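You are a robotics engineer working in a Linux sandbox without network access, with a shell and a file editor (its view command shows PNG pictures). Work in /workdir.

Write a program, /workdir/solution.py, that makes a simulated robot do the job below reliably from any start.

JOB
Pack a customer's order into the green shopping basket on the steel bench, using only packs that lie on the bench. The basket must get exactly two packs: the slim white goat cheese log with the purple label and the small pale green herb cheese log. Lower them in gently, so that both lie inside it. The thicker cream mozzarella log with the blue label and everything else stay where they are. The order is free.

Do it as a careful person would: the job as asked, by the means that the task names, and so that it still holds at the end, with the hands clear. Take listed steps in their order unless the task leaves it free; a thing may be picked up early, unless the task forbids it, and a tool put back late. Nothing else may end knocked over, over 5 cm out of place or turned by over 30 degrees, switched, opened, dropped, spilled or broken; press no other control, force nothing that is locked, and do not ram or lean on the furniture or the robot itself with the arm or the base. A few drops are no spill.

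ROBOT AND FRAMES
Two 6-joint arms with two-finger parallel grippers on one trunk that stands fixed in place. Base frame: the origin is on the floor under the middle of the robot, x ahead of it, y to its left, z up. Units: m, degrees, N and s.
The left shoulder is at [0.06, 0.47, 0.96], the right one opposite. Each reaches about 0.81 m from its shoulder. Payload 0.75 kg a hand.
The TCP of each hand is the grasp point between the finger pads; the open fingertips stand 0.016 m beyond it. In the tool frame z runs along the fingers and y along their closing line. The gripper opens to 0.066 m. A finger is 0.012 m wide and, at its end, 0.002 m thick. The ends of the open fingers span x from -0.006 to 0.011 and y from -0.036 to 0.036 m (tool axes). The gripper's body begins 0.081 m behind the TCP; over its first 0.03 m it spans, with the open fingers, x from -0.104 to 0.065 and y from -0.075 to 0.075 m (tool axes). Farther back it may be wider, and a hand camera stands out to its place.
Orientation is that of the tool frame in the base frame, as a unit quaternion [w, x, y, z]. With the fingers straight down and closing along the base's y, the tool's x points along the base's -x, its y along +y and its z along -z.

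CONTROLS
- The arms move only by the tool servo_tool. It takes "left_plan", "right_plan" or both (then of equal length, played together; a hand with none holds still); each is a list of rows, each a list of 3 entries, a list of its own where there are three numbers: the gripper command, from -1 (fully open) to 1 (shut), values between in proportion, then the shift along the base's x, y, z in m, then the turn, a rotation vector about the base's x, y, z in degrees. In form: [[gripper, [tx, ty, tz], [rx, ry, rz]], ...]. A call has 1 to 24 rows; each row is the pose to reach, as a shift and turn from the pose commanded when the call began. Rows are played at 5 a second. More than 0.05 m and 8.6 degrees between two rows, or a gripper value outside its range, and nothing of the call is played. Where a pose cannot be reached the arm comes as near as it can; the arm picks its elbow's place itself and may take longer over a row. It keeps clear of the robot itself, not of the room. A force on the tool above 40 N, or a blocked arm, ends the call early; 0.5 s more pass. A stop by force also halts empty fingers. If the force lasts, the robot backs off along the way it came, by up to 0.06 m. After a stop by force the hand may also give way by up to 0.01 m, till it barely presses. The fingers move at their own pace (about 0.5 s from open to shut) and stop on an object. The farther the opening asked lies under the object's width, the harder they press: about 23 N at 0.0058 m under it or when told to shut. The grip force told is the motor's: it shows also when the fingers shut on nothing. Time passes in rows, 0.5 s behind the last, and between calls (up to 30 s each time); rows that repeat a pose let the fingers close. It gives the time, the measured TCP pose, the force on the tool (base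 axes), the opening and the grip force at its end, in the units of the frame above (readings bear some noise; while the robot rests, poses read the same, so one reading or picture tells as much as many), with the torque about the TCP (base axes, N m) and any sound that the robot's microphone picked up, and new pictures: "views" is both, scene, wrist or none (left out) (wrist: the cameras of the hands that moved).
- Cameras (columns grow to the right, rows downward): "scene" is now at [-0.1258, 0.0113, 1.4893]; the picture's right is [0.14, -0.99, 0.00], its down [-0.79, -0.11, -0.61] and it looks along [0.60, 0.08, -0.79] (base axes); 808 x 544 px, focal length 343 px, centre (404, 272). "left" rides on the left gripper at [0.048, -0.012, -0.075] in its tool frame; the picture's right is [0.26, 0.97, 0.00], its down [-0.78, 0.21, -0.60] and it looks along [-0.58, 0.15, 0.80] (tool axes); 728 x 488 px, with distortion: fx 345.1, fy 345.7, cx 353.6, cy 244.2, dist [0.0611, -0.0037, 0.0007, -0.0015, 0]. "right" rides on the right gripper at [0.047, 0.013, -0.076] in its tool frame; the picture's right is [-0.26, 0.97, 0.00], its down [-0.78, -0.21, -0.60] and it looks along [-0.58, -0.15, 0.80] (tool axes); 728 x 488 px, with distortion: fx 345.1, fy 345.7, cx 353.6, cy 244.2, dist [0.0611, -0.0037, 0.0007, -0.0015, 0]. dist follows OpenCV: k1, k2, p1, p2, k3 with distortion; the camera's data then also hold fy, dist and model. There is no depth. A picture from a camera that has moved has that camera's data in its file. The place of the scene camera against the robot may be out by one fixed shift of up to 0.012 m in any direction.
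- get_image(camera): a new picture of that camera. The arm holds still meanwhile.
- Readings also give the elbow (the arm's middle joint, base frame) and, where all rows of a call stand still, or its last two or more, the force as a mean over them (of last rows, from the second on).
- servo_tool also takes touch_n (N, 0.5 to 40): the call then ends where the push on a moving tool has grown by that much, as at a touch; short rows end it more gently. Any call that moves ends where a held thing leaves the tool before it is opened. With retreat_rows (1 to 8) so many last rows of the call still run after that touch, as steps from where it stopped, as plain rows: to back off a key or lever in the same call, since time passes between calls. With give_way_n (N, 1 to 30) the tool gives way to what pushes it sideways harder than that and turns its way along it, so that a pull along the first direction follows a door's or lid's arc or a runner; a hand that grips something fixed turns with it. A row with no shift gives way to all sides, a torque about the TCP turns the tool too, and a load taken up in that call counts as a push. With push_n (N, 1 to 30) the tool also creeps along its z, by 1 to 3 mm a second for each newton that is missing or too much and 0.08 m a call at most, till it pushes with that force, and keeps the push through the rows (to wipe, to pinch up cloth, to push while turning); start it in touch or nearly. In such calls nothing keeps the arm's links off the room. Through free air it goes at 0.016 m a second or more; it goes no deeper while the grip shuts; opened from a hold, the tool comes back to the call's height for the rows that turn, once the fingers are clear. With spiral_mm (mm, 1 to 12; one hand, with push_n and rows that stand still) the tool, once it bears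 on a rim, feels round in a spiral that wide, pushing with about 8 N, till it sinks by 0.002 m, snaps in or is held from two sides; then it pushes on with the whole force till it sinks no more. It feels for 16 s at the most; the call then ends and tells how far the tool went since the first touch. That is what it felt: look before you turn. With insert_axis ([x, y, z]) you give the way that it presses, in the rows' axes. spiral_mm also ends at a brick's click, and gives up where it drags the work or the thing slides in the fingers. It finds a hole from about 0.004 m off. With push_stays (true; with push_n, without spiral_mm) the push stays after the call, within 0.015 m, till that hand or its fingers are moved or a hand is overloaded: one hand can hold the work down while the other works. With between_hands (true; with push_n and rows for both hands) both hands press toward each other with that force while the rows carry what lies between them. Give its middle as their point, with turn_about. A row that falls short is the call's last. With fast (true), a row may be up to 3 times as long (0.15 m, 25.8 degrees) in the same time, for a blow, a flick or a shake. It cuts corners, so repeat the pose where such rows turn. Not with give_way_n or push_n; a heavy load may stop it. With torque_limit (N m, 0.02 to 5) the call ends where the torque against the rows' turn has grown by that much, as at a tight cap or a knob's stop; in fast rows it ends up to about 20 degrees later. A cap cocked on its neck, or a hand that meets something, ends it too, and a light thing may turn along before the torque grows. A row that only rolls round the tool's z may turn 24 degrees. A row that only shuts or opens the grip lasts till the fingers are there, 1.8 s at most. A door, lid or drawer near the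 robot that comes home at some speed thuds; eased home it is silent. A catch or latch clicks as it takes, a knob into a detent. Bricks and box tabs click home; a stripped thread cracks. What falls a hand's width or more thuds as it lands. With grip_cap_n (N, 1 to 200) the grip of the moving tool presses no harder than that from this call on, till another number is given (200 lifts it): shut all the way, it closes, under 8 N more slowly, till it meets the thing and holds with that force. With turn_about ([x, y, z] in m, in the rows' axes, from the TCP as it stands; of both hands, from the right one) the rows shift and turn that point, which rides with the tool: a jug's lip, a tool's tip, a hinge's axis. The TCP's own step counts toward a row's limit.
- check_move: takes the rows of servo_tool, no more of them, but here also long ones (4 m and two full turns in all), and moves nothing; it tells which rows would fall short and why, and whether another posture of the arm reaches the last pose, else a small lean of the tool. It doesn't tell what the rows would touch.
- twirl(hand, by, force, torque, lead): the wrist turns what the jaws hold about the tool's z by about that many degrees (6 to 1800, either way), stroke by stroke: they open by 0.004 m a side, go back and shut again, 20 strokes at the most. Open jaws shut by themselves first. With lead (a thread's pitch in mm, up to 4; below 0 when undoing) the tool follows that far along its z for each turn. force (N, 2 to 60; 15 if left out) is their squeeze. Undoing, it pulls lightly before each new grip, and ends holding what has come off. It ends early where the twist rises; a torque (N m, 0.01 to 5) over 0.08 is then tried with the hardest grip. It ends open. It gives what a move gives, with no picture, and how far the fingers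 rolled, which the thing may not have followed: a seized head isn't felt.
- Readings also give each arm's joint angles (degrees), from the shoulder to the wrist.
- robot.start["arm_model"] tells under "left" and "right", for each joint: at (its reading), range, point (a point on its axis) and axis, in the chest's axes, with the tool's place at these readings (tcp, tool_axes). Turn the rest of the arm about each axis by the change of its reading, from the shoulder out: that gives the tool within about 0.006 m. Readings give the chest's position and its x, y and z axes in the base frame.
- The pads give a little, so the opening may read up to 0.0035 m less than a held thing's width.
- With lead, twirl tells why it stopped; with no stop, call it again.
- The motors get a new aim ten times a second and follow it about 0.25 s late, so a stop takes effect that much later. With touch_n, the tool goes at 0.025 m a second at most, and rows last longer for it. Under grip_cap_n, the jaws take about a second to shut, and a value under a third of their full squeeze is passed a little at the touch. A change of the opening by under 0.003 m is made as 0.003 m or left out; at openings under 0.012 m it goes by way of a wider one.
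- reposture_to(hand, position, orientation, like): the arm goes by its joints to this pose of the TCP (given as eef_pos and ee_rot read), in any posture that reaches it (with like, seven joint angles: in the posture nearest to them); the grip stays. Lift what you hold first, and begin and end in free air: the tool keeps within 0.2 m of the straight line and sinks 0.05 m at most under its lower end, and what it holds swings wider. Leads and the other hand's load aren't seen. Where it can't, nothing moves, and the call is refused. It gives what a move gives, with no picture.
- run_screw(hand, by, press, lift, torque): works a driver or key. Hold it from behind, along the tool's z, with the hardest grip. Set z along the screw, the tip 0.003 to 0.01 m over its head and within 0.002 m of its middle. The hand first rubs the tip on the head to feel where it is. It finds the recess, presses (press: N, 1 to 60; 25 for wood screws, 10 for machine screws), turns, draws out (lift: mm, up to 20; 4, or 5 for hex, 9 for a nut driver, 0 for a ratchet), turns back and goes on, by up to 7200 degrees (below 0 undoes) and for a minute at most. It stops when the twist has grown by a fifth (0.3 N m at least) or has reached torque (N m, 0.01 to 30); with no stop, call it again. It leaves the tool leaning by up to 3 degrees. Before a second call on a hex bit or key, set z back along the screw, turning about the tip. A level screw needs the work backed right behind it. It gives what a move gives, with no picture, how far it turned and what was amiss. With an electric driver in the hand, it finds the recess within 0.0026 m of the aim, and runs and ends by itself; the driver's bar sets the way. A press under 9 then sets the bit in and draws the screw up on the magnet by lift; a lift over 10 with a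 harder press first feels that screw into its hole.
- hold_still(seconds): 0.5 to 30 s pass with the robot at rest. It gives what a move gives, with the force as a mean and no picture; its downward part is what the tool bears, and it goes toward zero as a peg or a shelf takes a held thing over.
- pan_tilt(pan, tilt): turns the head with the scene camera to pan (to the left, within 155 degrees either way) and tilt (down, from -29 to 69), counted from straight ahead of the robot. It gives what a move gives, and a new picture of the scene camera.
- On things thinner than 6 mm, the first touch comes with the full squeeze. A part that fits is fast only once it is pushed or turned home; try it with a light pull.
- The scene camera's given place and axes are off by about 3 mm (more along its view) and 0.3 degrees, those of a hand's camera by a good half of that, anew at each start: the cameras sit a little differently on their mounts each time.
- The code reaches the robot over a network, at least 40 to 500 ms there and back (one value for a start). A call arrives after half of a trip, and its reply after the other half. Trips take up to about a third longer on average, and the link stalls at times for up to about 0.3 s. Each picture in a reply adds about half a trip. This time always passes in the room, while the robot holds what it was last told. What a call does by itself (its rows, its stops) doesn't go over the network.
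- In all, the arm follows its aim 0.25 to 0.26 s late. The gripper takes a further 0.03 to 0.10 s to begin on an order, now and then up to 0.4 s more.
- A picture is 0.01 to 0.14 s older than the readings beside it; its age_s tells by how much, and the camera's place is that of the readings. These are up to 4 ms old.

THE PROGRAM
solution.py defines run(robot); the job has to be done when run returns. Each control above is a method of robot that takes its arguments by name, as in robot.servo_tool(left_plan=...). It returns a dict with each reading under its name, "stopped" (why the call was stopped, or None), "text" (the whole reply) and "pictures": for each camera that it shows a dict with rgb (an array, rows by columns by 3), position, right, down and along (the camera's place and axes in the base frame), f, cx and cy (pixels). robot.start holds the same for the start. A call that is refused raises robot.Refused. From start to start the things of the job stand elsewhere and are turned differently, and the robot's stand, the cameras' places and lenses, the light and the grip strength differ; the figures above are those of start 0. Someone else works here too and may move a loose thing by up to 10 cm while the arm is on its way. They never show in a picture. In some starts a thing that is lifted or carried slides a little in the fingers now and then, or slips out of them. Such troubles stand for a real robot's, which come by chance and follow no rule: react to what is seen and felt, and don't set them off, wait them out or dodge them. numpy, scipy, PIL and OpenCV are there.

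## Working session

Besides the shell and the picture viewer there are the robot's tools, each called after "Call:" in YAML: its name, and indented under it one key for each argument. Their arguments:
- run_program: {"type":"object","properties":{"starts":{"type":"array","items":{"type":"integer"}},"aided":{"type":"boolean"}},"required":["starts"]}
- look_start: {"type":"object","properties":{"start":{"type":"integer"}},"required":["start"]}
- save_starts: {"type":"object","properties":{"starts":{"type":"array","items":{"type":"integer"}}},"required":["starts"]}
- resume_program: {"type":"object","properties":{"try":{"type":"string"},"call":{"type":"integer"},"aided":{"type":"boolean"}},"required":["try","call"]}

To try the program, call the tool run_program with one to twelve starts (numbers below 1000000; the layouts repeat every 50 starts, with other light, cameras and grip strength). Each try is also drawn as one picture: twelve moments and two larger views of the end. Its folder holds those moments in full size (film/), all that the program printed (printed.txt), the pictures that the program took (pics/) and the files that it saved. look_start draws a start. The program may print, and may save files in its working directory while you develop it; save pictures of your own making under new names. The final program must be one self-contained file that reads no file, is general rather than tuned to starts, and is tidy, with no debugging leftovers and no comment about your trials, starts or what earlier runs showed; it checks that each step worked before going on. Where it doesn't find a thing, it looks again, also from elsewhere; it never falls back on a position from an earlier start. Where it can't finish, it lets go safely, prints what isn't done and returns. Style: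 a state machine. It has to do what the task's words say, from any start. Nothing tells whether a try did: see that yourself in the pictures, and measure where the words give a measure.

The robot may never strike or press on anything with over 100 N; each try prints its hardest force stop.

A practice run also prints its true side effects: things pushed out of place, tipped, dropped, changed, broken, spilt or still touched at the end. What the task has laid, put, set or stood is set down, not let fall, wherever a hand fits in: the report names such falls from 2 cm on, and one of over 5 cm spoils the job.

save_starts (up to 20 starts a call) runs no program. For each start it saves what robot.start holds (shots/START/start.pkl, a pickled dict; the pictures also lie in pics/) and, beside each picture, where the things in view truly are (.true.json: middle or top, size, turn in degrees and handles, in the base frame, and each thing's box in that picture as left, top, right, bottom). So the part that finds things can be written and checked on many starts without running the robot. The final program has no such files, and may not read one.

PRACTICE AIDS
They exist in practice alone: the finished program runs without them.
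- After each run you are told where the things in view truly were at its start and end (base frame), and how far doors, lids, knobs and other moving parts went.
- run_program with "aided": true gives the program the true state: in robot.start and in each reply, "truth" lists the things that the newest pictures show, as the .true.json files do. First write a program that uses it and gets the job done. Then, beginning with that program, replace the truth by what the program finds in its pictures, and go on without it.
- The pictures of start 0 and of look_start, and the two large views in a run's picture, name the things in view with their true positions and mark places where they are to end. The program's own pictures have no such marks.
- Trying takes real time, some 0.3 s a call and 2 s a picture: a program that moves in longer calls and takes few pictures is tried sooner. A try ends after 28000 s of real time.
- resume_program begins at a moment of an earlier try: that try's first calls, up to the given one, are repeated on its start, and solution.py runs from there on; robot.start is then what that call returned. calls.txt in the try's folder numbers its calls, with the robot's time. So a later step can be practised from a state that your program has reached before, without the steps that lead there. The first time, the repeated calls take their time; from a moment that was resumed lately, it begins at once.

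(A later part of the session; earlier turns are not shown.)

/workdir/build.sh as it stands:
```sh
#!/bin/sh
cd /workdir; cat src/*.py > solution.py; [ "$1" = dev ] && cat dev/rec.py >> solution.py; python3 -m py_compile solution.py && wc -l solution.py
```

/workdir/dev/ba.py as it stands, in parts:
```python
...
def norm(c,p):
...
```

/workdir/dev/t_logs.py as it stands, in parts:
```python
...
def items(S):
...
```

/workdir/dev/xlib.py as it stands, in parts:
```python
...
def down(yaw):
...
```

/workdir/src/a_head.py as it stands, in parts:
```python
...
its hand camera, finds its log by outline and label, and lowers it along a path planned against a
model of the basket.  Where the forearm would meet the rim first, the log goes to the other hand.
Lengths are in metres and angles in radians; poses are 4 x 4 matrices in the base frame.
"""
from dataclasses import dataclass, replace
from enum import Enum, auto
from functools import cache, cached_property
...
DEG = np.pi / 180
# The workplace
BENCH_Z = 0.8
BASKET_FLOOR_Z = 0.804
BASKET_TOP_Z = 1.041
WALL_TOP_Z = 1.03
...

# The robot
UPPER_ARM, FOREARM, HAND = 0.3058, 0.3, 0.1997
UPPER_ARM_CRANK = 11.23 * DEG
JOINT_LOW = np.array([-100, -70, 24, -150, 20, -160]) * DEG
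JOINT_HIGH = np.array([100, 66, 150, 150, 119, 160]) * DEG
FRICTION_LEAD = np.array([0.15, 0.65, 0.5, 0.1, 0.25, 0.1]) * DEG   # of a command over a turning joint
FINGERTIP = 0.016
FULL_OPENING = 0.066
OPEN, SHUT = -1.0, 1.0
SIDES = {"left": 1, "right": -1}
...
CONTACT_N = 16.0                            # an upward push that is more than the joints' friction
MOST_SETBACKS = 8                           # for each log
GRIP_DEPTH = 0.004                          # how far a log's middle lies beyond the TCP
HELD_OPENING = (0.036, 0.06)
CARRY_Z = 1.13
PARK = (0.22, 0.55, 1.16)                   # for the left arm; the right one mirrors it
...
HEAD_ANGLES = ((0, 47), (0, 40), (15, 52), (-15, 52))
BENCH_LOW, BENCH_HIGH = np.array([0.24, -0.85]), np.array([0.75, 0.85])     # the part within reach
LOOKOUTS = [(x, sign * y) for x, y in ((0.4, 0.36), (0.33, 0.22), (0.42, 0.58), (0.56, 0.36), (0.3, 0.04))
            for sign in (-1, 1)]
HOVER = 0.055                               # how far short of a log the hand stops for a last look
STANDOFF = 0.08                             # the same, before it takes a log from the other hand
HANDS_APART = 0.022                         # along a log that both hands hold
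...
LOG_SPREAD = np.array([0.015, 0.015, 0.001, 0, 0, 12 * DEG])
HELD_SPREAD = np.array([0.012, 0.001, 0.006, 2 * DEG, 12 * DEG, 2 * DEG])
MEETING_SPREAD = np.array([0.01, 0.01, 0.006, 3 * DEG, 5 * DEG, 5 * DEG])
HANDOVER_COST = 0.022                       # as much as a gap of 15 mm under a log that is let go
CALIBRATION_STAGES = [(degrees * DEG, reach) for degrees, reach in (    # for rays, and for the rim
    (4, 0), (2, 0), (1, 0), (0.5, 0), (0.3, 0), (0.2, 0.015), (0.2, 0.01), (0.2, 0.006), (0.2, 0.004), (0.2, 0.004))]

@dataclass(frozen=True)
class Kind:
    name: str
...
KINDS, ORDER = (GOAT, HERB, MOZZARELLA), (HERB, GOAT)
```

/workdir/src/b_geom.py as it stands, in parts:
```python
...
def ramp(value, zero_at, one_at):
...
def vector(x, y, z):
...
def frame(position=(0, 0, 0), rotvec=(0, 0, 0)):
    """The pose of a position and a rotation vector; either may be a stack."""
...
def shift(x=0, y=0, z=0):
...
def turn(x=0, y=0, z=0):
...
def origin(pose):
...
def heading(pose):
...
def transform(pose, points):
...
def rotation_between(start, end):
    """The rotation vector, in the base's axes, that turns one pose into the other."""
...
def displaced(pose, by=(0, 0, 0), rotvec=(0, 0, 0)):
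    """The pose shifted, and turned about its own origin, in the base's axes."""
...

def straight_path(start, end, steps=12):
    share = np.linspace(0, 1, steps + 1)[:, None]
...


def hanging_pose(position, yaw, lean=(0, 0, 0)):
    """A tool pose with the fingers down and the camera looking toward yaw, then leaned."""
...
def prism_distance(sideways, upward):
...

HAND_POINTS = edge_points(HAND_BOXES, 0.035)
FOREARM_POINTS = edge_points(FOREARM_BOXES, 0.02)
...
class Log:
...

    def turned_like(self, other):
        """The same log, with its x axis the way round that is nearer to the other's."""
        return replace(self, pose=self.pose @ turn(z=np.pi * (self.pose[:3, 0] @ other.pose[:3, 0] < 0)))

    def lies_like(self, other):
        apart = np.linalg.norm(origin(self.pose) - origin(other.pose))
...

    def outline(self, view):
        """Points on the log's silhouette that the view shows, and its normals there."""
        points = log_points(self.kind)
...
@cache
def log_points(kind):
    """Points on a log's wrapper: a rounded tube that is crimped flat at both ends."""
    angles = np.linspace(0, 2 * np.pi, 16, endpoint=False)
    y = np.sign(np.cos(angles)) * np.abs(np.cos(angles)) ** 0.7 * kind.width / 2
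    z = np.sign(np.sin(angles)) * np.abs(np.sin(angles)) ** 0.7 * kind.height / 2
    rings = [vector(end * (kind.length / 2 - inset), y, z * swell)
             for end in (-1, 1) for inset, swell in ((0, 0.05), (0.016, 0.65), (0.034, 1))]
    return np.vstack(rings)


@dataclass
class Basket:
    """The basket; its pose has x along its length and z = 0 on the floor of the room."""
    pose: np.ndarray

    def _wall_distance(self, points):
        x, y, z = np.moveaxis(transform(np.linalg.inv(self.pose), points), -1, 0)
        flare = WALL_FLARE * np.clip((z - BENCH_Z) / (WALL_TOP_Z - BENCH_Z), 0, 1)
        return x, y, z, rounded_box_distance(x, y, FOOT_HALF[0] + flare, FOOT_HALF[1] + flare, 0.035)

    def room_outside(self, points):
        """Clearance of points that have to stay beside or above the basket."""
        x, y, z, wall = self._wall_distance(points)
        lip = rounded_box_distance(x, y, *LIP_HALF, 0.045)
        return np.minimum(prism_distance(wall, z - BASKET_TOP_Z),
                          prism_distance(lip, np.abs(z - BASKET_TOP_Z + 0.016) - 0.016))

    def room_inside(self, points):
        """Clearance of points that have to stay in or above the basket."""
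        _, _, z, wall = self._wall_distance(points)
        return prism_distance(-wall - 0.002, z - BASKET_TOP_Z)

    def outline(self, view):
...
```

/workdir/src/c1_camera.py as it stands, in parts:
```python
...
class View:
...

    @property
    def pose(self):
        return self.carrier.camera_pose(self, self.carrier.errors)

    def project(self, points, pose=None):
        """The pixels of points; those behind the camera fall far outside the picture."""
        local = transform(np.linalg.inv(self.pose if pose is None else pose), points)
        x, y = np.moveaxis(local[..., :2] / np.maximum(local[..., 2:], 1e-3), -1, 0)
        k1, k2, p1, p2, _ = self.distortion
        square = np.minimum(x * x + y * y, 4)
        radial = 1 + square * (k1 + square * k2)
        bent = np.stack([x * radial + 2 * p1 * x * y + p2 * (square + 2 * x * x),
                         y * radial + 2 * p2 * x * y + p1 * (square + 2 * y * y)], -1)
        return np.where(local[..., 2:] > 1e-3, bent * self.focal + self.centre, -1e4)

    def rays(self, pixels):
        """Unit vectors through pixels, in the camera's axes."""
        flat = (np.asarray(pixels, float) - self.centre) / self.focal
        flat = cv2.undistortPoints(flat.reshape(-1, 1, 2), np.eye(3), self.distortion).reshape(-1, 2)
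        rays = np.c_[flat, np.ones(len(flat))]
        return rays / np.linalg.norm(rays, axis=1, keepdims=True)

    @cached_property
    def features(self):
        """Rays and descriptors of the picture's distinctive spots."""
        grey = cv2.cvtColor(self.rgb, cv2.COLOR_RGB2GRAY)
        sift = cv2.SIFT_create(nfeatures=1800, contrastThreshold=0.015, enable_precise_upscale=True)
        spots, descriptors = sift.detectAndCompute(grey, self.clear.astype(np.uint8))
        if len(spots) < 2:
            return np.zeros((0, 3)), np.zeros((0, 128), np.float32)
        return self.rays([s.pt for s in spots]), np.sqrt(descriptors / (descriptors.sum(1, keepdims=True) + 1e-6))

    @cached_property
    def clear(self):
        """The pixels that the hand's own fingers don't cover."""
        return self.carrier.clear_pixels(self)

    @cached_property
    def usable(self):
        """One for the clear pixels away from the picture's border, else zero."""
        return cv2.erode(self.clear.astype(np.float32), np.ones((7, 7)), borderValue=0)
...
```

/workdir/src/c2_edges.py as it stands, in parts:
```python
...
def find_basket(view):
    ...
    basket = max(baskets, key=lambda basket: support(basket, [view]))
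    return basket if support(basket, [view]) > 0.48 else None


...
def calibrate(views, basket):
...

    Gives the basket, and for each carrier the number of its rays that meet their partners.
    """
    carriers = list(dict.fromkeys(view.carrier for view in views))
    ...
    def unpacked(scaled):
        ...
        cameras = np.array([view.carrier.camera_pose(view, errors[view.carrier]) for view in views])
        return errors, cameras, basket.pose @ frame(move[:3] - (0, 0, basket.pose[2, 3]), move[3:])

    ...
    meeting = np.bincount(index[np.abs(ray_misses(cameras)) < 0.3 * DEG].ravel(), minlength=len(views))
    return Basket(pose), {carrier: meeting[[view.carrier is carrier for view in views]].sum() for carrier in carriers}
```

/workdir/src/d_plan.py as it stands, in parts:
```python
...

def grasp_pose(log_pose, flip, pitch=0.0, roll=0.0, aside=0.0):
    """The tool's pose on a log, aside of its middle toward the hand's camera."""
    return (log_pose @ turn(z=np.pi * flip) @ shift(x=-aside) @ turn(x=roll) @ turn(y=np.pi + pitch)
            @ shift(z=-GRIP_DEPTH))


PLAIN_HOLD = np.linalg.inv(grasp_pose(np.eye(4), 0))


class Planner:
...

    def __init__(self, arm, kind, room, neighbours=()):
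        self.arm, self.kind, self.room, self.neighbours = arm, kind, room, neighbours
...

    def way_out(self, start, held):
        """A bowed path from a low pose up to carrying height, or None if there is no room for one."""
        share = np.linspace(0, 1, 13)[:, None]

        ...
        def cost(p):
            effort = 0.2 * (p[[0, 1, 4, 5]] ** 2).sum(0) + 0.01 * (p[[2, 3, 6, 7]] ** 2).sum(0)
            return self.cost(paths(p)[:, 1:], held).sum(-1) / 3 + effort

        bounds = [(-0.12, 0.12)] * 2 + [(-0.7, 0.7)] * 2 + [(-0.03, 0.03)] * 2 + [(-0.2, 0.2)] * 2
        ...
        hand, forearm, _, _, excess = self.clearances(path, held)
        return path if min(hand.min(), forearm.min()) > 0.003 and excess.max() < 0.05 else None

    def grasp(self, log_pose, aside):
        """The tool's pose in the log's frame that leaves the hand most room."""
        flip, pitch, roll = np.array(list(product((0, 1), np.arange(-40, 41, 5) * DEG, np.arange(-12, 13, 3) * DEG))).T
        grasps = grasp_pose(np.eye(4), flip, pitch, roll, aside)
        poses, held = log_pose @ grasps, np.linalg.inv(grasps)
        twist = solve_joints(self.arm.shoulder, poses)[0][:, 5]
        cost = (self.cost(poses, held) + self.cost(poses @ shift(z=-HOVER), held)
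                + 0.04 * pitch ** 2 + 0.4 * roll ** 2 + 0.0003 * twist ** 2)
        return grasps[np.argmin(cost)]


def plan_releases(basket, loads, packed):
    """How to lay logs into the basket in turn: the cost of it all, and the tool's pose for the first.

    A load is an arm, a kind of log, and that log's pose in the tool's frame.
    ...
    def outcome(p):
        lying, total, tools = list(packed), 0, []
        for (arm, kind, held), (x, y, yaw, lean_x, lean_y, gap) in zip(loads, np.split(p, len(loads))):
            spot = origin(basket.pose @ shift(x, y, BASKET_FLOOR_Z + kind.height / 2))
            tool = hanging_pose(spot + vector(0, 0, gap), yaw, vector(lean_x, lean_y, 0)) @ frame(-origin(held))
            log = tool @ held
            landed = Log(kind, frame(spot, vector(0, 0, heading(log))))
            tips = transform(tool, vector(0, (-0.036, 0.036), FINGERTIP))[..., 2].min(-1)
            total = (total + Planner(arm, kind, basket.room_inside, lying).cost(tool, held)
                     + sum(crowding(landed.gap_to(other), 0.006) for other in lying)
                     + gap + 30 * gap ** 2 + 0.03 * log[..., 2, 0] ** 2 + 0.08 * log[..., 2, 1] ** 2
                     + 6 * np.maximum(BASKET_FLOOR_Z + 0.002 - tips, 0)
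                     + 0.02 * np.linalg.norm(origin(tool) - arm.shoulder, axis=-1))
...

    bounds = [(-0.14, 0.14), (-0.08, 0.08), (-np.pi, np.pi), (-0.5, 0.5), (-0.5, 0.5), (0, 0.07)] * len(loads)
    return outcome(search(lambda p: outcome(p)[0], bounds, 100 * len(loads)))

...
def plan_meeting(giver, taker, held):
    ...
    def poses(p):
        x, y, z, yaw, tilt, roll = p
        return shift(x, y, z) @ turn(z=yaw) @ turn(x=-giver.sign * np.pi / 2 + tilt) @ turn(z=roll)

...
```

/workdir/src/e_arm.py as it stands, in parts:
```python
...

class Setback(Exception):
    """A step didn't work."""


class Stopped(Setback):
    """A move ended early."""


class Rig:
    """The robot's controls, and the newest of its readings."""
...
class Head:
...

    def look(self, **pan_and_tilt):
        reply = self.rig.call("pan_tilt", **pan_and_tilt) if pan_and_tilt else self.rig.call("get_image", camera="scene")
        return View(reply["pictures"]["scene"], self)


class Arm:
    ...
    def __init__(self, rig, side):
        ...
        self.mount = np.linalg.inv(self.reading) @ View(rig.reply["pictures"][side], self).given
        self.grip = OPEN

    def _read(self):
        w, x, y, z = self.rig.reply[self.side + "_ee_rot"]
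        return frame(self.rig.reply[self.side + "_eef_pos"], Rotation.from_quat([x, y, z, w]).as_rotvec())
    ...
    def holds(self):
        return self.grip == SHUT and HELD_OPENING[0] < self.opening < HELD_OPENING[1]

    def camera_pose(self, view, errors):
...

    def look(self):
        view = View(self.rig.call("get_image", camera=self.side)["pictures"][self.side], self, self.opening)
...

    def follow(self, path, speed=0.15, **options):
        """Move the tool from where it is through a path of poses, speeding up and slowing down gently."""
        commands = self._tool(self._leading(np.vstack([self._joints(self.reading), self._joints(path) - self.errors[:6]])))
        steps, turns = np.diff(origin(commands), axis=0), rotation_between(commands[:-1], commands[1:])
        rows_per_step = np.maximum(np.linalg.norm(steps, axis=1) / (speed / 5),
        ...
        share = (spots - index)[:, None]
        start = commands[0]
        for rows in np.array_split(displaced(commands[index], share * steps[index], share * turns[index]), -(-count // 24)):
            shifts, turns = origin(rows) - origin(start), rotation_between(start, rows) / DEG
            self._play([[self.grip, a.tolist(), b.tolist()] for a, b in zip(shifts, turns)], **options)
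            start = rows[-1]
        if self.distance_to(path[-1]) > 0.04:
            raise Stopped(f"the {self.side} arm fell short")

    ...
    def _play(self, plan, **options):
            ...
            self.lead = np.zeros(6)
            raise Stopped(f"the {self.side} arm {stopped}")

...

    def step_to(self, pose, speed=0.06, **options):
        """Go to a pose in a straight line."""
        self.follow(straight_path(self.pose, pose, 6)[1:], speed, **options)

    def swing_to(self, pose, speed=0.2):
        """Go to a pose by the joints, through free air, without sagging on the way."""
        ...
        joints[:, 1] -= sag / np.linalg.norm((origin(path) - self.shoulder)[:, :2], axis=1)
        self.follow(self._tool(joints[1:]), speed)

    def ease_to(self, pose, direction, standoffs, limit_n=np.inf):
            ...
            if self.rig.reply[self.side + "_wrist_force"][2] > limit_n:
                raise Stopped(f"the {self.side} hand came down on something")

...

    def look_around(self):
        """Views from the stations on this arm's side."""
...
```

```bash
cd /workdir && mkdir -p old && cp -r src old/src_013 && python3 - <<'E'
def edit(p,*pairs):
    s=open(p).read()
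    for a,b in pairs:
        assert s.count(a)==1,(p,a,s.count(a))
        s=s.replace(a,b)
    open(p,'w').write(s)

edit('src/a_head.py',
('''model of the basket.  Where the forearm would meet the rim first, the log goes to the other hand.
''','''model of the basket.  Where the forearm would meet the rim first, the log goes to the other hand.
A log that is moved, slides or slips is looked for and picked up again.
'''),
('''from dataclasses import dataclass, replace
''','''from collections.abc import Callable
from dataclasses import dataclass, replace
'''),
('''BENCH_Z = 0.8
''','''BENCH_Z = 0.8
GOODS_X, GOODS_TOP_Z = 0.51, 0.89           # the room that the tubs at the back of the bench may take
'''),
('[-100, -70, 24, -150, 20, -160]','[-100, -70, 36, -150, 20, -160]'),
('''HELD_OPENING = (0.036, 0.06)
''','''LOOSE_DEPTH = 0.022                         # the same, when it has nearly slid out
HELD_OPENING = (0.036, 0.062)
GENTLE_DROP = 0.02
'''),
('''LOOKOUTS = [(x, sign * y) for x, y in ((0.4, 0.36), (0.33, 0.22), (0.42, 0.58), (0.56, 0.36), (0.3, 0.04))
            for sign in (-1, 1)]
''','''LOOKOUTS = [np.array([x, sign * y, BENCH_Z])
            for x, y in ((0.4, 0.36), (0.33, 0.26), (0.42, 0.58), (0.56, 0.36), (0.3, 0.45)) for sign in (-1, 1)]
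LOOK_RADIUS = 0.22
'''),
('''HELD_SPREAD = np.array([0.012, 0.001, 0.006, 2 * DEG, 12 * DEG, 2 * DEG])
''',''),
('''CALIBRATION_STAGES =''','''FEWEST_RAYS = 100                           # that have to meet their partners, for each camera
CALIBRATION_STAGES ='''),
)

edit('src/b_geom.py',
('''def straight_path(''','''def turned_like(pose, other):
    """The pose of a thing with two like ends, the way round that is nearer to another pose."""
    return pose @ turn(z=np.pi * (pose[:3, 0] @ other[:3, 0] < 0))


def straight_path('''),
('''    def turned_like(self, other):
        """The same log, with its x axis the way round that is nearer to the other's."""
        return replace(self, pose=self.pose @ turn(z=np.pi * (self.pose[:3, 0] @ other.pose[:3, 0] < 0)))

''','''    def landed(self, floor_z):
        """The same log, lying flat on a floor below."""
        x, y, _ = np.moveaxis(origin(self.pose), -1, 0)
        return replace(self, pose=frame(vector(x, y, floor_z + self.kind.height / 2), vector(0, 0, heading(self.pose))))

'''),
('''@cache
def log_points(kind):
    """Points on a log's wrapper: a rounded tube that is crimped flat at both ends."""
    angles = np.linspace(0, 2 * np.pi, 16, endpoint=False)
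    y = np.sign(np.cos(angles)) * np.abs(np.cos(angles)) ** 0.7 * kind.width / 2
    z = np.sign(np.sin(angles)) * np.abs(np.sin(angles)) ** 0.7 * kind.height / 2
    rings = [vector(end * (kind.length / 2 - inset), y, z * swell)
             for end in (-1, 1) for inset, swell in ((0, 0.05), (0.016, 0.65), (0.034, 1))]
    return np.vstack(rings)


''','''@cache
def log_points(kind):
    """Points on a log's wrapper: a rounded tube that is crimped flat at both ends."""
    angles = np.linspace(0, 2 * np.pi, 16, endpoint=False)
    y = np.sign(np.cos(angles)) * np.abs(np.cos(angles)) ** LOG_ROUNDNESS * kind.width / 2
    z = np.sign(np.sin(angles)) * np.abs(np.sin(angles)) ** LOG_ROUNDNESS * kind.height / 2
    return np.vstack([vector(end * (kind.length / 2 - inset), y, z * swell)
                      for end in (-1, 1) for inset, swell in LOG_TAPER])


@cache
def log_face(kind):
    """Closely spaced points on the side of a log's wrapper that faces -z."""
    x, y = np.mgrid[-kind.length / 2:kind.length / 2:0.0025, -0.02:0.021:0.0025].reshape(2, -1)
    swell = np.interp(kind.length / 2 - np.abs(x), *np.transpose(LOG_TAPER))
    arch = (1 - np.abs(2 * y / kind.width) ** (2 / LOG_ROUNDNESS)) ** (LOG_ROUNDNESS / 2)
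    return vector(x, y, -kind.height / 2 * swell * arch)


@dataclass
class Site:
    """A patch of level floor for logs: its middle, its half sizes, and the clearance of points above it."""
    pose: np.ndarray
    half: tuple
    room: Callable

    @property
    def floor_z(self):
        return self.pose[2, 3]


'''),
('''    def outline(self, view):
        """Points on the inner edge''','''    def contains(self, spot):
        """Whether a spot lies in the basket or above its mouth."""
        return self._wall_distance(spot[None])[3][0] < 0

    @property
    def inside(self):
        return Site(self.pose @ shift(z=BASKET_FLOOR_Z), (0.14, 0.08), self.room_inside)

    def beside(self, sign):
        """The bench to the left or to the right of the basket."""
        return Site(shift(0.37, self.pose[1, 3] + sign * 0.36, BENCH_Z), (0.05, 0.06), self.room_outside)

    def site_under(self, spot):
        return self.inside if self.contains(spot) else self.beside(np.sign(spot[1] - self.pose[1, 3]))

    def outline(self, view):
        """Points on the inner edge'''),
)
edit('src/a_head.py',
('''
# The robot
''','''LOG_TAPER = ((0, 0.05), (0.016, 0.65), (0.034, 1))      # the share of its height, that far from an end
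LOG_ROUNDNESS = 0.7                         # of its section: 0 is a rectangle, 1 an ellipse

# The robot
'''))

edit('src/c1_camera.py',
('''    @cached_property
    def creases(self):''','''    @cached_property
    def marks(self):
        """How much each pixel looks like print: darker than what is around it."""
        grey = cv2.GaussianBlur(cv2.cvtColor(self.rgb, cv2.COLOR_RGB2GRAY).astype(np.float32), (0, 0), 2.5)
        paper = cv2.GaussianBlur(cv2.medianBlur(grey.round().astype(np.uint8), 41).astype(np.float32), (0, 0), 4)
        return cv2.GaussianBlur(ramp((grey + 8) / (paper + 8), 1, 0.9), (0, 0), 1.5) * self.usable

    @cached_property
    def creases(self):'''))

edit('src/c2_edges.py',
('''    return basket if support(basket, [view]) > 0.48 else None
''','''    return Basket(shift(z=-basket.pose[2, 3]) @ basket.pose) if support(basket, [view]) > 0.48 else None
'''),
('basket.pose @ frame(move[:3] - (0, 0, basket.pose[2, 3]), move[3:])','basket.pose @ frame(move[:3], move[3:])'),
('''    Gives the basket, and for each carrier the number of its rays that meet their partners.
''','''    Gives the basket, and for the carrier that has fewest the number of rays that meet their partners.
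'''),
('''    return Basket(pose), {carrier: meeting[[view.carrier is carrier for view in views]].sum() for carrier in carriers}
''','''    return Basket(pose), min(meeting[[view.carrier is carrier for view in views]].sum() for carrier in carriers)
'''))

s=open('src/c3_logs.py').read()
s=s[:s.index("    @property\n    def rating")]+'''    @property
    def rating(self):
        """Above zero where the evidence is enough."""
        least_pale, least_outline = (0.68, 0.31) if self.labelled else (0.75, 0.34)
        if self.pale < least_pale or self.foreign > max(0.008, self.own / 4):
            return self.outline - 1
        return self.outline - least_outline


def sight_logs(view, kind, spot, radius, floor_z, expected=None):
    """Sightings of a kind of log on a level floor around a spot, the best first."""
    low, high = np.maximum(spot[:2] - radius, BENCH_LOW), np.minimum(spot[:2] + radius, BENCH_HIGH)
    logs = [Log(kind, pose) for pose in log_placements(view, kind, floor_z, low, high)]
    sightings = [Sighting.near(log, view) for log in logs + ([expected] if expected else [])]
    for sighting in sorted(sightings, key=lambda s: -s.rating)[:2]:
        sightings += [Sighting.near(Log(kind, sighting.log.pose @ shift(x=along)), view) for along in (-0.025, 0.025)]
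    return sorted((s for s in sightings if s.rating > 0), key=lambda s: -s.rating)


class Hold:
    """How a log sits in a hand: square to the pads, at a pose in the tool's frame.

    Slides and pivots are followed by the print on its wrapper, from a view taken as the fingers shut.
    """

    def __init__(self, kind, pose, view):
        self.pose = frame(origin(pose) * (1, 0, 1), (0, np.arctan(-pose[2, 0] / pose[0, 0]), 0))
        pixels = view.project(transform(self.pose, log_face(kind)), view.carrier.mount)
        shown = sample(view.usable, pixels) > 0.99
        self.points, self.marks = log_face(kind)[shown], self._normalised(sample(view.marks, pixels[shown]))

    @staticmethod
    def _normalised(marks):
        marks = marks - marks.mean(-1, keepdims=True)
        return marks / (np.linalg.norm(marks, axis=-1, keepdims=True) + 1e-6)

    def update(self, view):
        pose = self.pose
        for steps in 0.002 * np.mgrid[-4:5, -12:14, -6:7], 0.0007 * np.mgrid[-3:4, -3:4, -3:4]:
            x, z, pivot = steps.reshape(3, -1)
            poses = shift(x, 0, z) @ turn(y=25 * pivot) @ pose
            pixels = view.project(transform(poses, self.points), view.carrier.mount)
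            likeness = self._normalised(sample(view.marks, pixels)) @ self.marks
            best = np.argmax(likeness - 20 * (x * x + pivot * pivot) - 10 * z * z)
            pose = poses[best]
        if likeness[best] > 0.3:
            self.pose = pose

    @property
    def loose(self):
        return self.pose[2, 3] > LOOSE_DEPTH
'''
open('src/c3_logs.py','w').write(s)

edit('src/d_plan.py',
('''    """The tool's pose on a log, aside of its middle toward the hand's camera."""
    return (log_pose @ turn(z=np.pi * flip) @ shift(x=-aside) @ turn(x=roll) @ turn(y=np.pi + pitch)
            @ shift(z=-GRIP_DEPTH))


PLAIN_HOLD = np.linalg.inv(grasp_pose(np.eye(4), 0))
''','''    """The tool's pose in a log's frame, aside of its middle toward the hand's camera, with both tips off the floor."""
    depth = GRIP_DEPTH + np.maximum(FINGER_SPAN * np.abs(np.sin(roll)) - 0.006, 0)
    return turn(z=np.pi * flip) @ shift(x=-aside) @ turn(x=roll) @ turn(y=np.pi + pitch) @ shift(z=-depth)
'''),
('def grasp_pose(log_pose, flip, pitch=0.0, roll=0.0, aside=0.0):','def grasp_pose(flip, pitch, roll, aside):'),
('def __init__(self, arm, kind, room, neighbours=()):','def __init__(self, arm, kind, room, neighbours):'),
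('''            return self.cost(paths(p)[:, 1:], held).sum(-1) / 3 + effort
''','''            poses = paths(p)[:, 1:]
            over_rim = transform(poses[:, -1] @ held, self.log_points)[..., 2].min(-1) - BASKET_TOP_Z
            return self.cost(poses, held).sum(-1) / 3 + crowding(over_rim, 0.03) + effort
'''),
('''    def grasp(self, log_pose, aside):
        """The tool's pose in the log's frame that leaves the hand most room."""
        flip, pitch, roll = np.array(list(product((0, 1), np.arange(-40, 41, 5) * DEG, np.arange(-12, 13, 3) * DEG))).T
        grasps = grasp_pose(np.eye(4), flip, pitch, roll, aside)
        poses, held = log_pose @ grasps, np.linalg.inv(grasps)
        twist = solve_joints(self.arm.shoulder, poses)[0][:, 5]
        cost = (self.cost(poses, held) + self.cost(poses @ shift(z=-HOVER), held)
                + 0.04 * pitch ** 2 + 0.4 * roll ** 2 + 0.0003 * twist ** 2)
        return grasps[np.argmin(cost)]
''','''    def grasp(self, log_pose, aside, failed):
        """The tool's pose in the log's frame that leaves the hand most room, and is unlike the failed poses."""
        flip, pitch, roll = np.array(list(product((0, 1), np.arange(-40, 41, 5) * DEG, np.arange(-21, 22, 3) * DEG))).T
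        grasps = grasp_pose(flip, pitch, roll, aside)
        poses, held = log_pose @ grasps, np.linalg.inv(grasps)
        twist = solve_joints(self.arm.shoulder, poses)[0][:, 5]
        body = transform(poses, HAND_POINTS[HAND_POINTS[:, 2] < -0.05])
        to_goods = prism_distance(GOODS_X - body[..., 0], body[..., 2] - GOODS_TOP_Z).min(-1)
        cost = (self.cost(poses, held) + self.cost(poses @ shift(z=-HOVER), held) + 0.4 * crowding(to_goods, 0.004)
                + 0.04 * pitch ** 2 + 0.3 * roll ** 2 + 0.0003 * twist ** 2)
        for pose in failed:
            apart = np.c_[(origin(poses) - origin(pose)) / 0.03, rotation_between(pose, poses) / (15 * DEG)]
            cost += 0.03 * np.exp(-(apart ** 2).sum(1))
        return grasps[np.argmin(cost)]
'''),
('''def plan_releases(basket, loads, packed):
    """How to lay logs into the basket in turn: the cost of it all, and the tool's pose for the first.
''','''def plan_releases(site, loads, neighbours):
    """How to lay logs down on a site in turn: the cost of it all, and the tool's pose for the first.
'''),
('lying, total, tools = list(packed), 0, []','lying, total, tools = list(neighbours), 0, []'),
('''            spot = origin(basket.pose @ shift(x, y, BASKET_FLOOR_Z + kind.height / 2))
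            tool = hanging_pose(spot + vector(0, 0, gap), yaw, vector(lean_x, lean_y, 0)) @ frame(-origin(held))
            log = tool @ held
            landed = Log(kind, frame(spot, vector(0, 0, heading(log))))
            tips = transform(tool, vector(0, (-0.036, 0.036), FINGERTIP))[..., 2].min(-1)
            total = (total + Planner(arm, kind, basket.room_inside, lying).cost(tool, held)
''','''            spot = origin(site.pose @ shift(x, y, kind.height / 2 + gap))
            tool = hanging_pose(spot, yaw, vector(lean_x, lean_y, 0)) @ frame(-origin(held))
            log = tool @ held
            landed = Log(kind, log).landed(site.floor_z)
            tips = transform(tool, vector(0, (-FINGER_SPAN, FINGER_SPAN), FINGERTIP))[..., 2].min(-1)
            total = (total + Planner(arm, kind, site.room, lying).cost(tool, held)
'''),
('np.maximum(BASKET_FLOOR_Z + 0.002 - tips, 0)','np.maximum(site.floor_z + 0.002 - tips, 0)'),
('''    bounds = [(-0.14, 0.14), (-0.08, 0.08), (-np.pi, np.pi), (-0.5, 0.5), (-0.5, 0.5), (0, 0.07)] * len(loads)
''','''    bounds = ([(-half, half) for half in (*site.half, np.pi, 0.5, 0.5)] + [(0, 0.07)]) * len(loads)
'''),
('turn(x=-giver.sign * np.pi / 2 + tilt)','turn(x=giver.sign * np.pi / 2 + tilt)'),
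)
edit('src/a_head.py',('FINGERTIP = 0.016\n','FINGERTIP, FINGER_SPAN = 0.016, 0.036       # how far the open tips stand beyond the TCP, and to each side\n'))
edit('src/b_geom.py',("HAND_POINTS = edge_points","PLAIN_HOLD = shift(z=GRIP_DEPTH)\nHAND_POINTS = edge_points"))

edit('src/e_arm.py',
('''class Stopped(Setback):
    """A move ended early."""


''',''),
('''        reply = self.rig.call("pan_tilt", **pan_and_tilt) if pan_and_tilt else self.rig.call("get_image", camera="scene")
        return View(reply["pictures"]["scene"], self)
''','''        return View(self.rig.call("get_image", camera="scene")["pictures"]["scene"], self)

    def look_toward(self, pan, tilt):
        return View(self.rig.call("pan_tilt", pan=pan, tilt=tilt)["pictures"]["scene"], self)
'''),
('def look(self, **pan_and_tilt):','def look(self):'),
('''        self.grip = OPEN

    def _read''','''        self.grip = OPEN
        self.way = None         # the poses from its work out to free air, while it is between them

    def _read'''),
('''        return self.grip == SHUT and HELD_OPENING[0] < self.opening < HELD_OPENING[1]
''','''        presses = self.grip == SHUT and self.rig.reply[self.side + "_gripper_force"] > 1
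        return presses and HELD_OPENING[0] < self.opening < HELD_OPENING[1]
'''),
('''    def follow(self, path, speed=0.15, **options):''','''    def follow(self, path, speed):'''),
('''        commands = self._tool(self._leading(np.vstack([self._joints(self.reading), self._joints(path) - self.errors[:6]])))
''','''        joints = np.vstack([self._joints(self.reading), self._joints(path) - self.errors[:6]])
        commands = self._tool(self._leading(joints))
'''),
('''        start = commands[0]
        for rows in np.array_split(displaced(commands[index], share * steps[index], share * turns[index]), -(-count // 24)):
''','''        start, poses = commands[0], displaced(commands[index], share * steps[index], share * turns[index])
        for rows in np.array_split(poses, -(-count // 24)):
'''),
('for a, b in zip(shifts, turns)], **options)','for a, b in zip(shifts, turns)])'),
('raise Stopped(f"the {self.side} arm fell short")','raise Setback(f"the {self.side} arm fell short")'),
('raise Stopped(f"the {self.side} arm {stopped}")','raise Setback(f"the {self.side} arm {stopped}")'),
('raise Stopped(f"the {self.side} hand came','raise Setback(f"the {self.side} hand came'),
('''    def step_to(self, pose, speed=0.06, **options):''','''    def step_to(self, pose, speed=0.06):'''),
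('[1:], speed, **options)','[1:], speed)'),
('''    def swing_to(self, pose, speed=0.2):''','''    def swing_to(self, pose):'''),
('''        self.follow(self._tool(joints[1:]), speed)
''','''        self.way = None
        self.follow(self._tool(joints[1:]), 0.2)

    def enter(self, way):
        """Go to the free end of a new way."""
        self.swing_to(way[-1])
        self.way = way

    def go_to_index(self, index):
        """Follow the way, in or out, to one of its poses."""
        here = np.argmin([self.distance_to(pose) for pose in self.way])
        indices = np.arange(len(self.way))
        ahead = indices[here + 1:index + 1] if index > here else indices[index:here][::-1]
        self.follow(self.way[ahead if len(ahead) else [index]], 0.1)

    def go_out(self):
        if self.way is not None:
            self.go_to_index(len(self.way) - 1)
'''),
('''    def look_around(self):''','''    def withdraw(self):
        self.open()
        self.go_out()
        self.park()

    def look_around(self):'''),
)
E
cat > src/f_job.py <<'E'


# ------------------------------------------------------------------------------------------ job

class State(Enum):
    SURVEY = auto()
    CALIBRATE = auto()
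    SEARCH = auto()
    CHOOSE = auto()
    APPROACH = auto()
    GRASP = auto()
    LIFT = auto()
    HAND_OVER = auto()
    CARRY = auto()
    SET_ASIDE = auto()
    LOWER = auto()
    RELEASE = auto()
    RECOVER = auto()
    FINISH = auto()
    DONE = auto()


class Job:
    """The state machine: each state is the method of its name, and gives the next state."""

    def __init__(self, robot):
        self.rig = Rig(robot)
        self.head = Head(self.rig)
        self.arms = self.left, self.right = [Arm(self.rig, side) for side in SIDES]
        self.basket = None
        self.calibrated = False
        self.logs = {}                      # each kind of log, where it was last seen or would land
        self.sighted = set()                # the kinds that were seen since a hand last went for them
        self.slipped = set()                # the kinds that last left a hand before it opened
        self.setbacks = dict.fromkeys(ORDER, 0)
        self.placers = {}                   # the arm that is to lower each kind
        self.kind = ORDER[0]                # the log that is being packed,
        self.arm = self.left                # the arm that is at work on it,
        self.grasp_pose = None              # the tool's planned pose in the log's frame,
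        self.failed_grasps = []
        self.hold = None                    # and how it sits in the hand

    def step(self, state):
        try:
            return getattr(self, state.name.lower())()
        except (Setback, self.rig.robot.Refused, ValueError, cv2.error) as setback:
            self.note_setback(setback)
            return State.RECOVER if self.setbacks[self.kind] < MOST_SETBACKS + 4 else State.FINISH

    def note_setback(self, reason):
        print(f"Setback: {reason}.")
        self.setbacks[self.kind] += 1

    # What is known

    @property
    def missing(self):
        return [kind for kind in ORDER if kind not in self.sighted]

    @property
    def packed(self):
        return [kind for kind in ORDER if kind in self.sighted and self.basket.contains(origin(self.logs[kind].pose))]

    def neighbours(self, kind):
        return [log for log in self.logs.values() if log.kind != kind]

    def arm_beside(self, spot):
        return self.left if spot[1] > origin(self.basket.pose)[1] else self.right

    def other(self, arm):
        return self.right if arm is self.left else self.left

    def believable(self, sighting, in_basket):
        """A log is known by its label; one that was seen before also by its shape, near its last place."""
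        log, last = sighting.log, self.logs.get(sighting.log.kind)
        if self.basket.contains(origin(log.pose)) != in_basket or (log.kind in self.packed and not in_basket):
            return False
        if sighting.labelled:
            return True
        return (log.kind in self.missing and last and np.linalg.norm(origin(log.pose) - origin(last.pose)) < 0.25
                and all(log.gap_to(other) > -0.02 for other in self.neighbours(log.kind)))

    def look_at(self, spot, ratings):
        """Look at a spot from above, and note the logs that are seen better than their ratings so far."""
        site, arm = self.basket.site_under(spot), self.arm_beside(spot)
        arm.swing_to(plan_look(arm, spot, site.room))
        view = arm.look()
        arm.park()
        for kind in KINDS:
            for sighting in sight_logs(view, kind, spot, LOOK_RADIUS, site.floor_z, self.logs.get(kind)):
                if sighting.rating > ratings.get(kind, 0) and self.believable(sighting, self.basket.contains(spot)):
                    self.logs[kind], ratings[kind] = sighting.log, sighting.rating
                    self.sighted.add(kind)

    def basket_has_moved(self):
        """Check the basket's place.  What lies in it goes along with it."""
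        basket = find_basket(self.head.look())
        if basket is None:
            return False
        pose = turned_like(basket.pose, self.basket.pose)
        if np.abs(transform(pose, HANDLE_LINE) - transform(self.basket.pose, HANDLE_LINE)).max() < 0.008:
            return False
        for kind in self.packed:
            self.logs[kind] = Log(kind, pose @ np.linalg.inv(self.basket.pose) @ self.logs[kind].pose)
        self.basket = Basket(pose)
        return True

    def note_held_log(self):
        """Note where the log in the hand would land, and give its height above there."""
        log = Log(self.kind, self.arm.pose @ self.hold.pose)
        self.logs[self.kind] = log.landed(self.basket.site_under(origin(log.pose)).floor_z)
        return log.pose[2, 3] - self.logs[self.kind].pose[2, 3]

    def check_hold(self):
        view = self.arm.look()
        if not self.arm.holds:
            raise Setback(f"the {self.kind.name} has slipped")
        self.hold.update(view)

    def bring_above(self, site, later_loads=()):
        """Take the log to the top of a way down to its place on a site."""
        neighbours = self.neighbours(self.kind)
        _, target = plan_releases(site, [(self.arm, self.kind, self.hold.pose), *later_loads], neighbours)
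        planner = Planner(self.arm, self.kind, site.room, neighbours)
        self.arm.enter(planner.way_out(target, displaced(target, (0, 0, 0.03)), self.hold.pose))
        self.check_hold()

    # The states

    def survey(self):
        for arm in self.arms:
            arm.park()
        for pan, tilt in HEAD_ANGLES:
            self.basket = find_basket(self.head.look_toward(pan, tilt))
            if self.basket:
                return State.CALIBRATE
        raise Setback("the basket isn't to be seen")

    def calibrate(self):
        views = [self.head.look()] + self.right.look_around() + self.left.look_around()
        self.basket, rays = calibrate(views, self.basket)
        if rays < FEWEST_RAYS or support(self.basket, views[:1]) < 0.4:
            for carrier in self.head, *self.arms:
                carrier.errors = np.zeros_like(carrier.errors)
            raise Setback("the cameras don't agree")
        self.calibrated = True
        return State.SEARCH

    def search(self):
        """Look where the missing logs were last, then all over; the more setbacks, the more looks."""
        spots = [origin(self.logs[kind].pose) for kind in self.missing if kind in self.logs] + LOOKOUTS
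        spots += list(origin(self.basket.inside.pose @ shift(x=(0, -0.1, 0.1))))
        fewest, ratings = self.setbacks[self.kind] if self.logs else 2, {}
        for count, spot in enumerate(spots):
            if not self.missing and (count >= fewest or self.kind in self.packed):
                break
            self.look_at(spot, ratings)
        return State.CHOOSE

    def choose(self):
        """Settle the next log, and for each log the arm that lowers it."""
        self.basket_has_moved()
        kinds = [kind for kind in ORDER
                 if kind in self.sighted and kind not in self.packed and self.setbacks[kind] < MOST_SETBACKS]
        if not kinds:
            return State.FINISH
        pickers = [self.arm_beside(origin(self.logs[kind].pose)) for kind in kinds]
        least, placers = np.inf, pickers
        for arms in [pickers] + [[arm] * len(kinds) for arm in self.arms if [arm] * len(kinds) != pickers]:
            handovers = HANDOVER_COST * sum(arm is not picker for arm, picker in zip(arms, pickers))
            if handovers + 0.01 * len(kinds) < least:
                loads = [(arm, kind, PLAIN_HOLD) for arm, kind in zip(arms, kinds)]
                cost = handovers + plan_releases(self.basket.inside, loads, self.logs.values())[0]
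                if cost < least:
                    least, placers = cost, arms
        self.kind, self.arm, self.placers = kinds[0], pickers[0], dict(zip(kinds, placers))
        return State.APPROACH

    def approach(self):
        log = self.logs[self.kind]
        self.sighted.remove(self.kind)
        planner = Planner(self.arm, self.kind, self.basket.room_outside, self.neighbours(self.kind))
        aside = 0 if self.placers[self.kind] is self.arm else HANDS_APART / 2
        self.grasp_pose = planner.grasp(log.pose, aside, self.failed_grasps)
        target = log.pose @ self.grasp_pose
        self.failed_grasps.append(target)
        self.arm.enter(planner.way_out(target, target @ shift(z=-HOVER), np.linalg.inv(self.grasp_pose)))
        self.arm.go_to_index(5)
        sightings = sight_logs(self.arm.look(), self.kind, origin(log.pose), 0.06, BENCH_Z, log)
        if not sightings or not sightings[0].log.lies_like(log):
            raise Setback(f"the {self.kind.name} isn't where it was")
        self.logs[self.kind] = Log(self.kind, turned_like(sightings[0].log.pose, log.pose))
        self.arm.go_to_index(1)
        return State.GRASP

    def grasp(self):
        for standoffs in (0.045, 0.036), (0.027, 0.018, 0.009, 0):
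            sighting = Sighting.near(self.logs[self.kind], self.arm.look())
            if sighting.rating < 0 or not sighting.log.lies_like(self.logs[self.kind]):
                raise Setback(f"the {self.kind.name} isn't under the hand")
            self.logs[self.kind] = sighting.log
            self.arm.way[0] = target = sighting.log.pose @ self.grasp_pose
            self.arm.ease_to(target, target[:3, 2], standoffs, CONTACT_N)
        self.arm.shut(self.kind.grip_n)
        view = self.arm.look()
        if not self.arm.holds:
            raise Setback(f"the fingers missed the {self.kind.name}")
        self.hold = Hold(self.kind, np.linalg.inv(self.arm.pose) @ self.logs[self.kind].pose, view)
        self.failed_grasps.clear()
        return State.LIFT

    def lift(self):
        """Lift the log; if it slides nearly out, put it back for a new grip."""
        for index in 1, len(self.arm.way) - 1:
            self.arm.go_to_index(index)
            self.check_hold()
            if self.hold.loose and self.setbacks[self.kind] < MOST_SETBACKS / 2:
                self.note_setback(f"the {self.kind.name} has slid in the fingers")
                return State.LOWER
        return State.CARRY if self.placers[self.kind] is self.arm else State.HAND_OVER

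    def hand_over(self):
        giver, taker = self.arm, self.other(self.arm)
        meeting = plan_meeting(giver, taker, self.hold.pose)
        for arm, pose in (taker, facing_grasp(meeting, self.hold.pose)), (giver, meeting @ np.linalg.inv(self.hold.pose)):
            arm.enter(pose @ shift(z=(0, -STANDOFF)))
        giver.step_to(giver.way[0])
        self.check_hold()
        held = self.hold.pose
        log = Log(self.kind, giver.pose @ held)
        for standoff in STANDOFF, HOVER:
            taker.step_to(facing_grasp(log.pose, held) @ shift(z=-standoff))
            log = fitted(log, [taker.look()], MEETING_SPREAD, (0.016, 0.012, 0.008, 0.006, 0.004))
        target = facing_grasp(log.pose, held)
        taker.way = target @ shift(z=(0, -STANDOFF))
        taker.ease_to(target, target[:3, 2], (0.04, 0.025, 0.01, 0))
        taker.shut(self.kind.grip_n)
        self.hold.update(giver.look())
        view = taker.look()
        if not taker.holds:
            raise Setback(f"the second hand missed the {self.kind.name}")
        pose = log.pose @ np.linalg.inv(held) @ self.hold.pose
        self.arm, self.hold = taker, Hold(self.kind, np.linalg.inv(taker.pose) @ pose, view)
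        giver.withdraw()
        self.check_hold()
        return State.CARRY

    def carry(self):
        self.basket_has_moved()
        later_loads = [(arm, kind, PLAIN_HOLD) for kind, arm in self.placers.items() if kind != self.kind]
        self.bring_above(self.basket.inside, later_loads)
        if self.basket_has_moved():
            self.note_setback("the basket has moved")
            return State.CARRY if self.setbacks[self.kind] < MOST_SETBACKS else State.SET_ASIDE
        return State.LOWER

    def set_aside(self):
        self.bring_above(self.basket.beside(self.arm.sign))
        return State.LOWER

    def lower(self):
        """Take the log down the arm's way, and stop short by as much as it has slid."""
        self.arm.go_to_index(1)
        self.check_hold()
        target, above = self.arm.way[:2]
        direction = (origin(target) - origin(above)) / np.linalg.norm(origin(target) - origin(above))
        middle = origin(target @ self.hold.pose)
        sunk = max(self.basket.site_under(middle).floor_z + self.kind.height / 2 - middle[2], 0)
        self.arm.ease_to(target, direction, np.array([0.02, 0.012, 0.005, 0]) - sunk / direction[2], CONTACT_N)
        return State.RELEASE

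    def release(self):
        self.check_hold()
        self.note_held_log()
        self.hold = None
        self.slipped.discard(self.kind)
        self.arm.withdraw()
        return State.SEARCH

    def recover(self):
        """Get the hands clear.  A log that is still held is first laid down."""
        self.other(self.arm).withdraw()
        if self.hold:
            self.arm.shut(self.kind.grip_n)
            height = self.note_held_log()
            if self.arm.holds and height < GENTLE_DROP:
                return State.RELEASE
            if self.arm.holds:
                self.arm.go_out()
                return State.SET_ASIDE
            self.hold = None
            self.slipped.add(self.kind)
        self.arm.withdraw()
        return State.SEARCH if self.calibrated else State.SURVEY

    def finish(self):
        for kind in ORDER:
            if kind not in self.packed:
                print(f"Not done: the {kind.name} isn't seen in the basket.")
            elif kind in self.slipped:
                print(f"Not done gently: the {kind.name} slipped into the basket.")
        return State.DONE


def run(robot):
    job, state = Job(robot), State.SURVEY
    while state is not State.DONE:
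        state = job.step(state)
E
python3 - <<'E'
p='/workdir/src/d_plan.py'; s=open(p).read()
a='''    def way_out(self, start, held):
        """A bowed path from a low pose up to carrying height, or None if there is no room for one."""
'''
b='''    def way_out(self, target, start, held):
        """A path from a target pose straight to a start above it, and on in a bow up to carrying height."""
'''
assert a in s; s=s.replace(a,b)
a='''        return path if min(hand.min(), forearm.min()) > 0.003 and excess.max() < 0.05 else None
'''
b='''        if min(hand.min(), forearm.min()) < 0.003 or excess.max() > 0.1:
            raise Setback("there is no room for the hand")
        return np.concatenate([target[None], path])
'''
assert a in s; s=s.replace(a,b); open(p,'w').write(s)
p='/workdir/src/e_arm.py'; s=open(p).read()
a='''class Setback(Exception):
    """A step didn't work."""


'''
assert a in s; open(p,'w').write(s.replace(a,''))
p='/workdir/src/a_head.py'; s=open(p).read()
open(p,'w').write(s.replace('''@dataclass(frozen=True)
class Kind:''',a+'''@dataclass(frozen=True)
class Kind:'''))
E
cat > dev/rec.py <<'E'


# ---- development recorder (not part of the solution)
import pickle as _pickle, traceback as _tb
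class Recorder:
    def __init__(self, robot):
        self._r = robot; self.start = robot.start; self.Refused = robot.Refused; self.log = [('start', {}, self._slim(robot.start))]; self.job = None
    def _slim(self, d):
        d = dict(d); d['pictures'] = {c: dict(p, rgb=cv2.imencode('.png', p['rgb'], [cv2.IMWRITE_PNG_COMPRESSION, 1])[1]) for c, p in d.get('pictures', {}).items()}
        return d
    def snap(self):
        j = self.job
        if j is None: return {}
        way = None if j.arm.way is None else j.arm.way.copy()
        return dict(state=self.state.name, errors=[c.errors for c in (j.head, *j.arms)], basket=j.basket and j.basket.pose, kind=j.kind.name, arm=j.arm.side, held=j.hold and j.hold.pose,
                    logs={k.name: v.pose for k, v in j.logs.items()}, sighted=[k.name for k in j.sighted], way=way, target=None if way is None else way[0])
    def __getattr__(self, name):
        def f(**kw):
            s = self.snap(); d = getattr(self._r, name)(**kw); self.log.append((name, dict(kw, _job=s), self._slim(d)))
            return d
        return f
    def save(self): _pickle.dump(self.log, open('log.pkl', 'wb'))
def run(robot):
    rec = Recorder(robot); job = rec.job = Job(rec); state = State.SURVEY; trail = []
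    def note(reason):
        print('[%d] %s' % (len(rec.log) - 1, str(reason)[:110]))
        if isinstance(reason, Exception) and not isinstance(reason, Setback): print(_tb.format_exc()[-700:])
        job.setbacks[job.kind] += 1
    job.note_setback = note
    try:
        while state is not State.DONE:
            rec.state = state; trail.append('%s%d' % (state.name[:4].lower(), len(rec.log)))
            state = job.step(state)
    except Exception: print(_tb.format_exc()[-900:])
    finally:
        print(' '.join(t for t in trail if t[:4] in ('appr', 'hand', 'set_', 'rele', 'reco', 'fini')), 't=%.0f' % job.rig.reply['time']); rec.save()
E
./build.sh dev
```

```text
1455 solution.py
```

```bash
cd /workdir && cat > dev/ed.py <<'E'
def edit(p,*pairs):
    p='/workdir/src/'+p; s=open(p).read()
    for a,b in pairs:
        assert s.count(a)==1,(p,a,s.count(a))
        s=s.replace(a,b)
    open(p,'w').write(s)
E
python3 - <<'E'
exec(open('/workdir/dev/ed.py').read())
edit('f_job.py',
('''        spots = [origin(self.logs[kind].pose) for kind in self.missing if kind in self.logs] + LOOKOUTS
        spots += list(origin(self.basket.inside.pose @ shift(x=(0, -0.1, 0.1))))
''','''        spots = [origin(self.logs[kind].pose) for kind in self.missing if kind in self.logs]
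        inside = list(origin(self.basket.inside.pose @ shift(x=(0, -0.1, 0.1))))
        spots += inside + LOOKOUTS if any(map(self.basket.contains, spots)) else LOOKOUTS + inside
'''),
('''            self.hold = None
            self.slipped.add(self.kind)
''','''            self.hold = None
            if height > GENTLE_DROP:
                self.slipped.add(self.kind)
'''),
("# the kinds that last left a hand before it opened","# the kinds that fell, and weren't laid down since"))
E
./build.sh dev
```

```text
1457 solution.py
```

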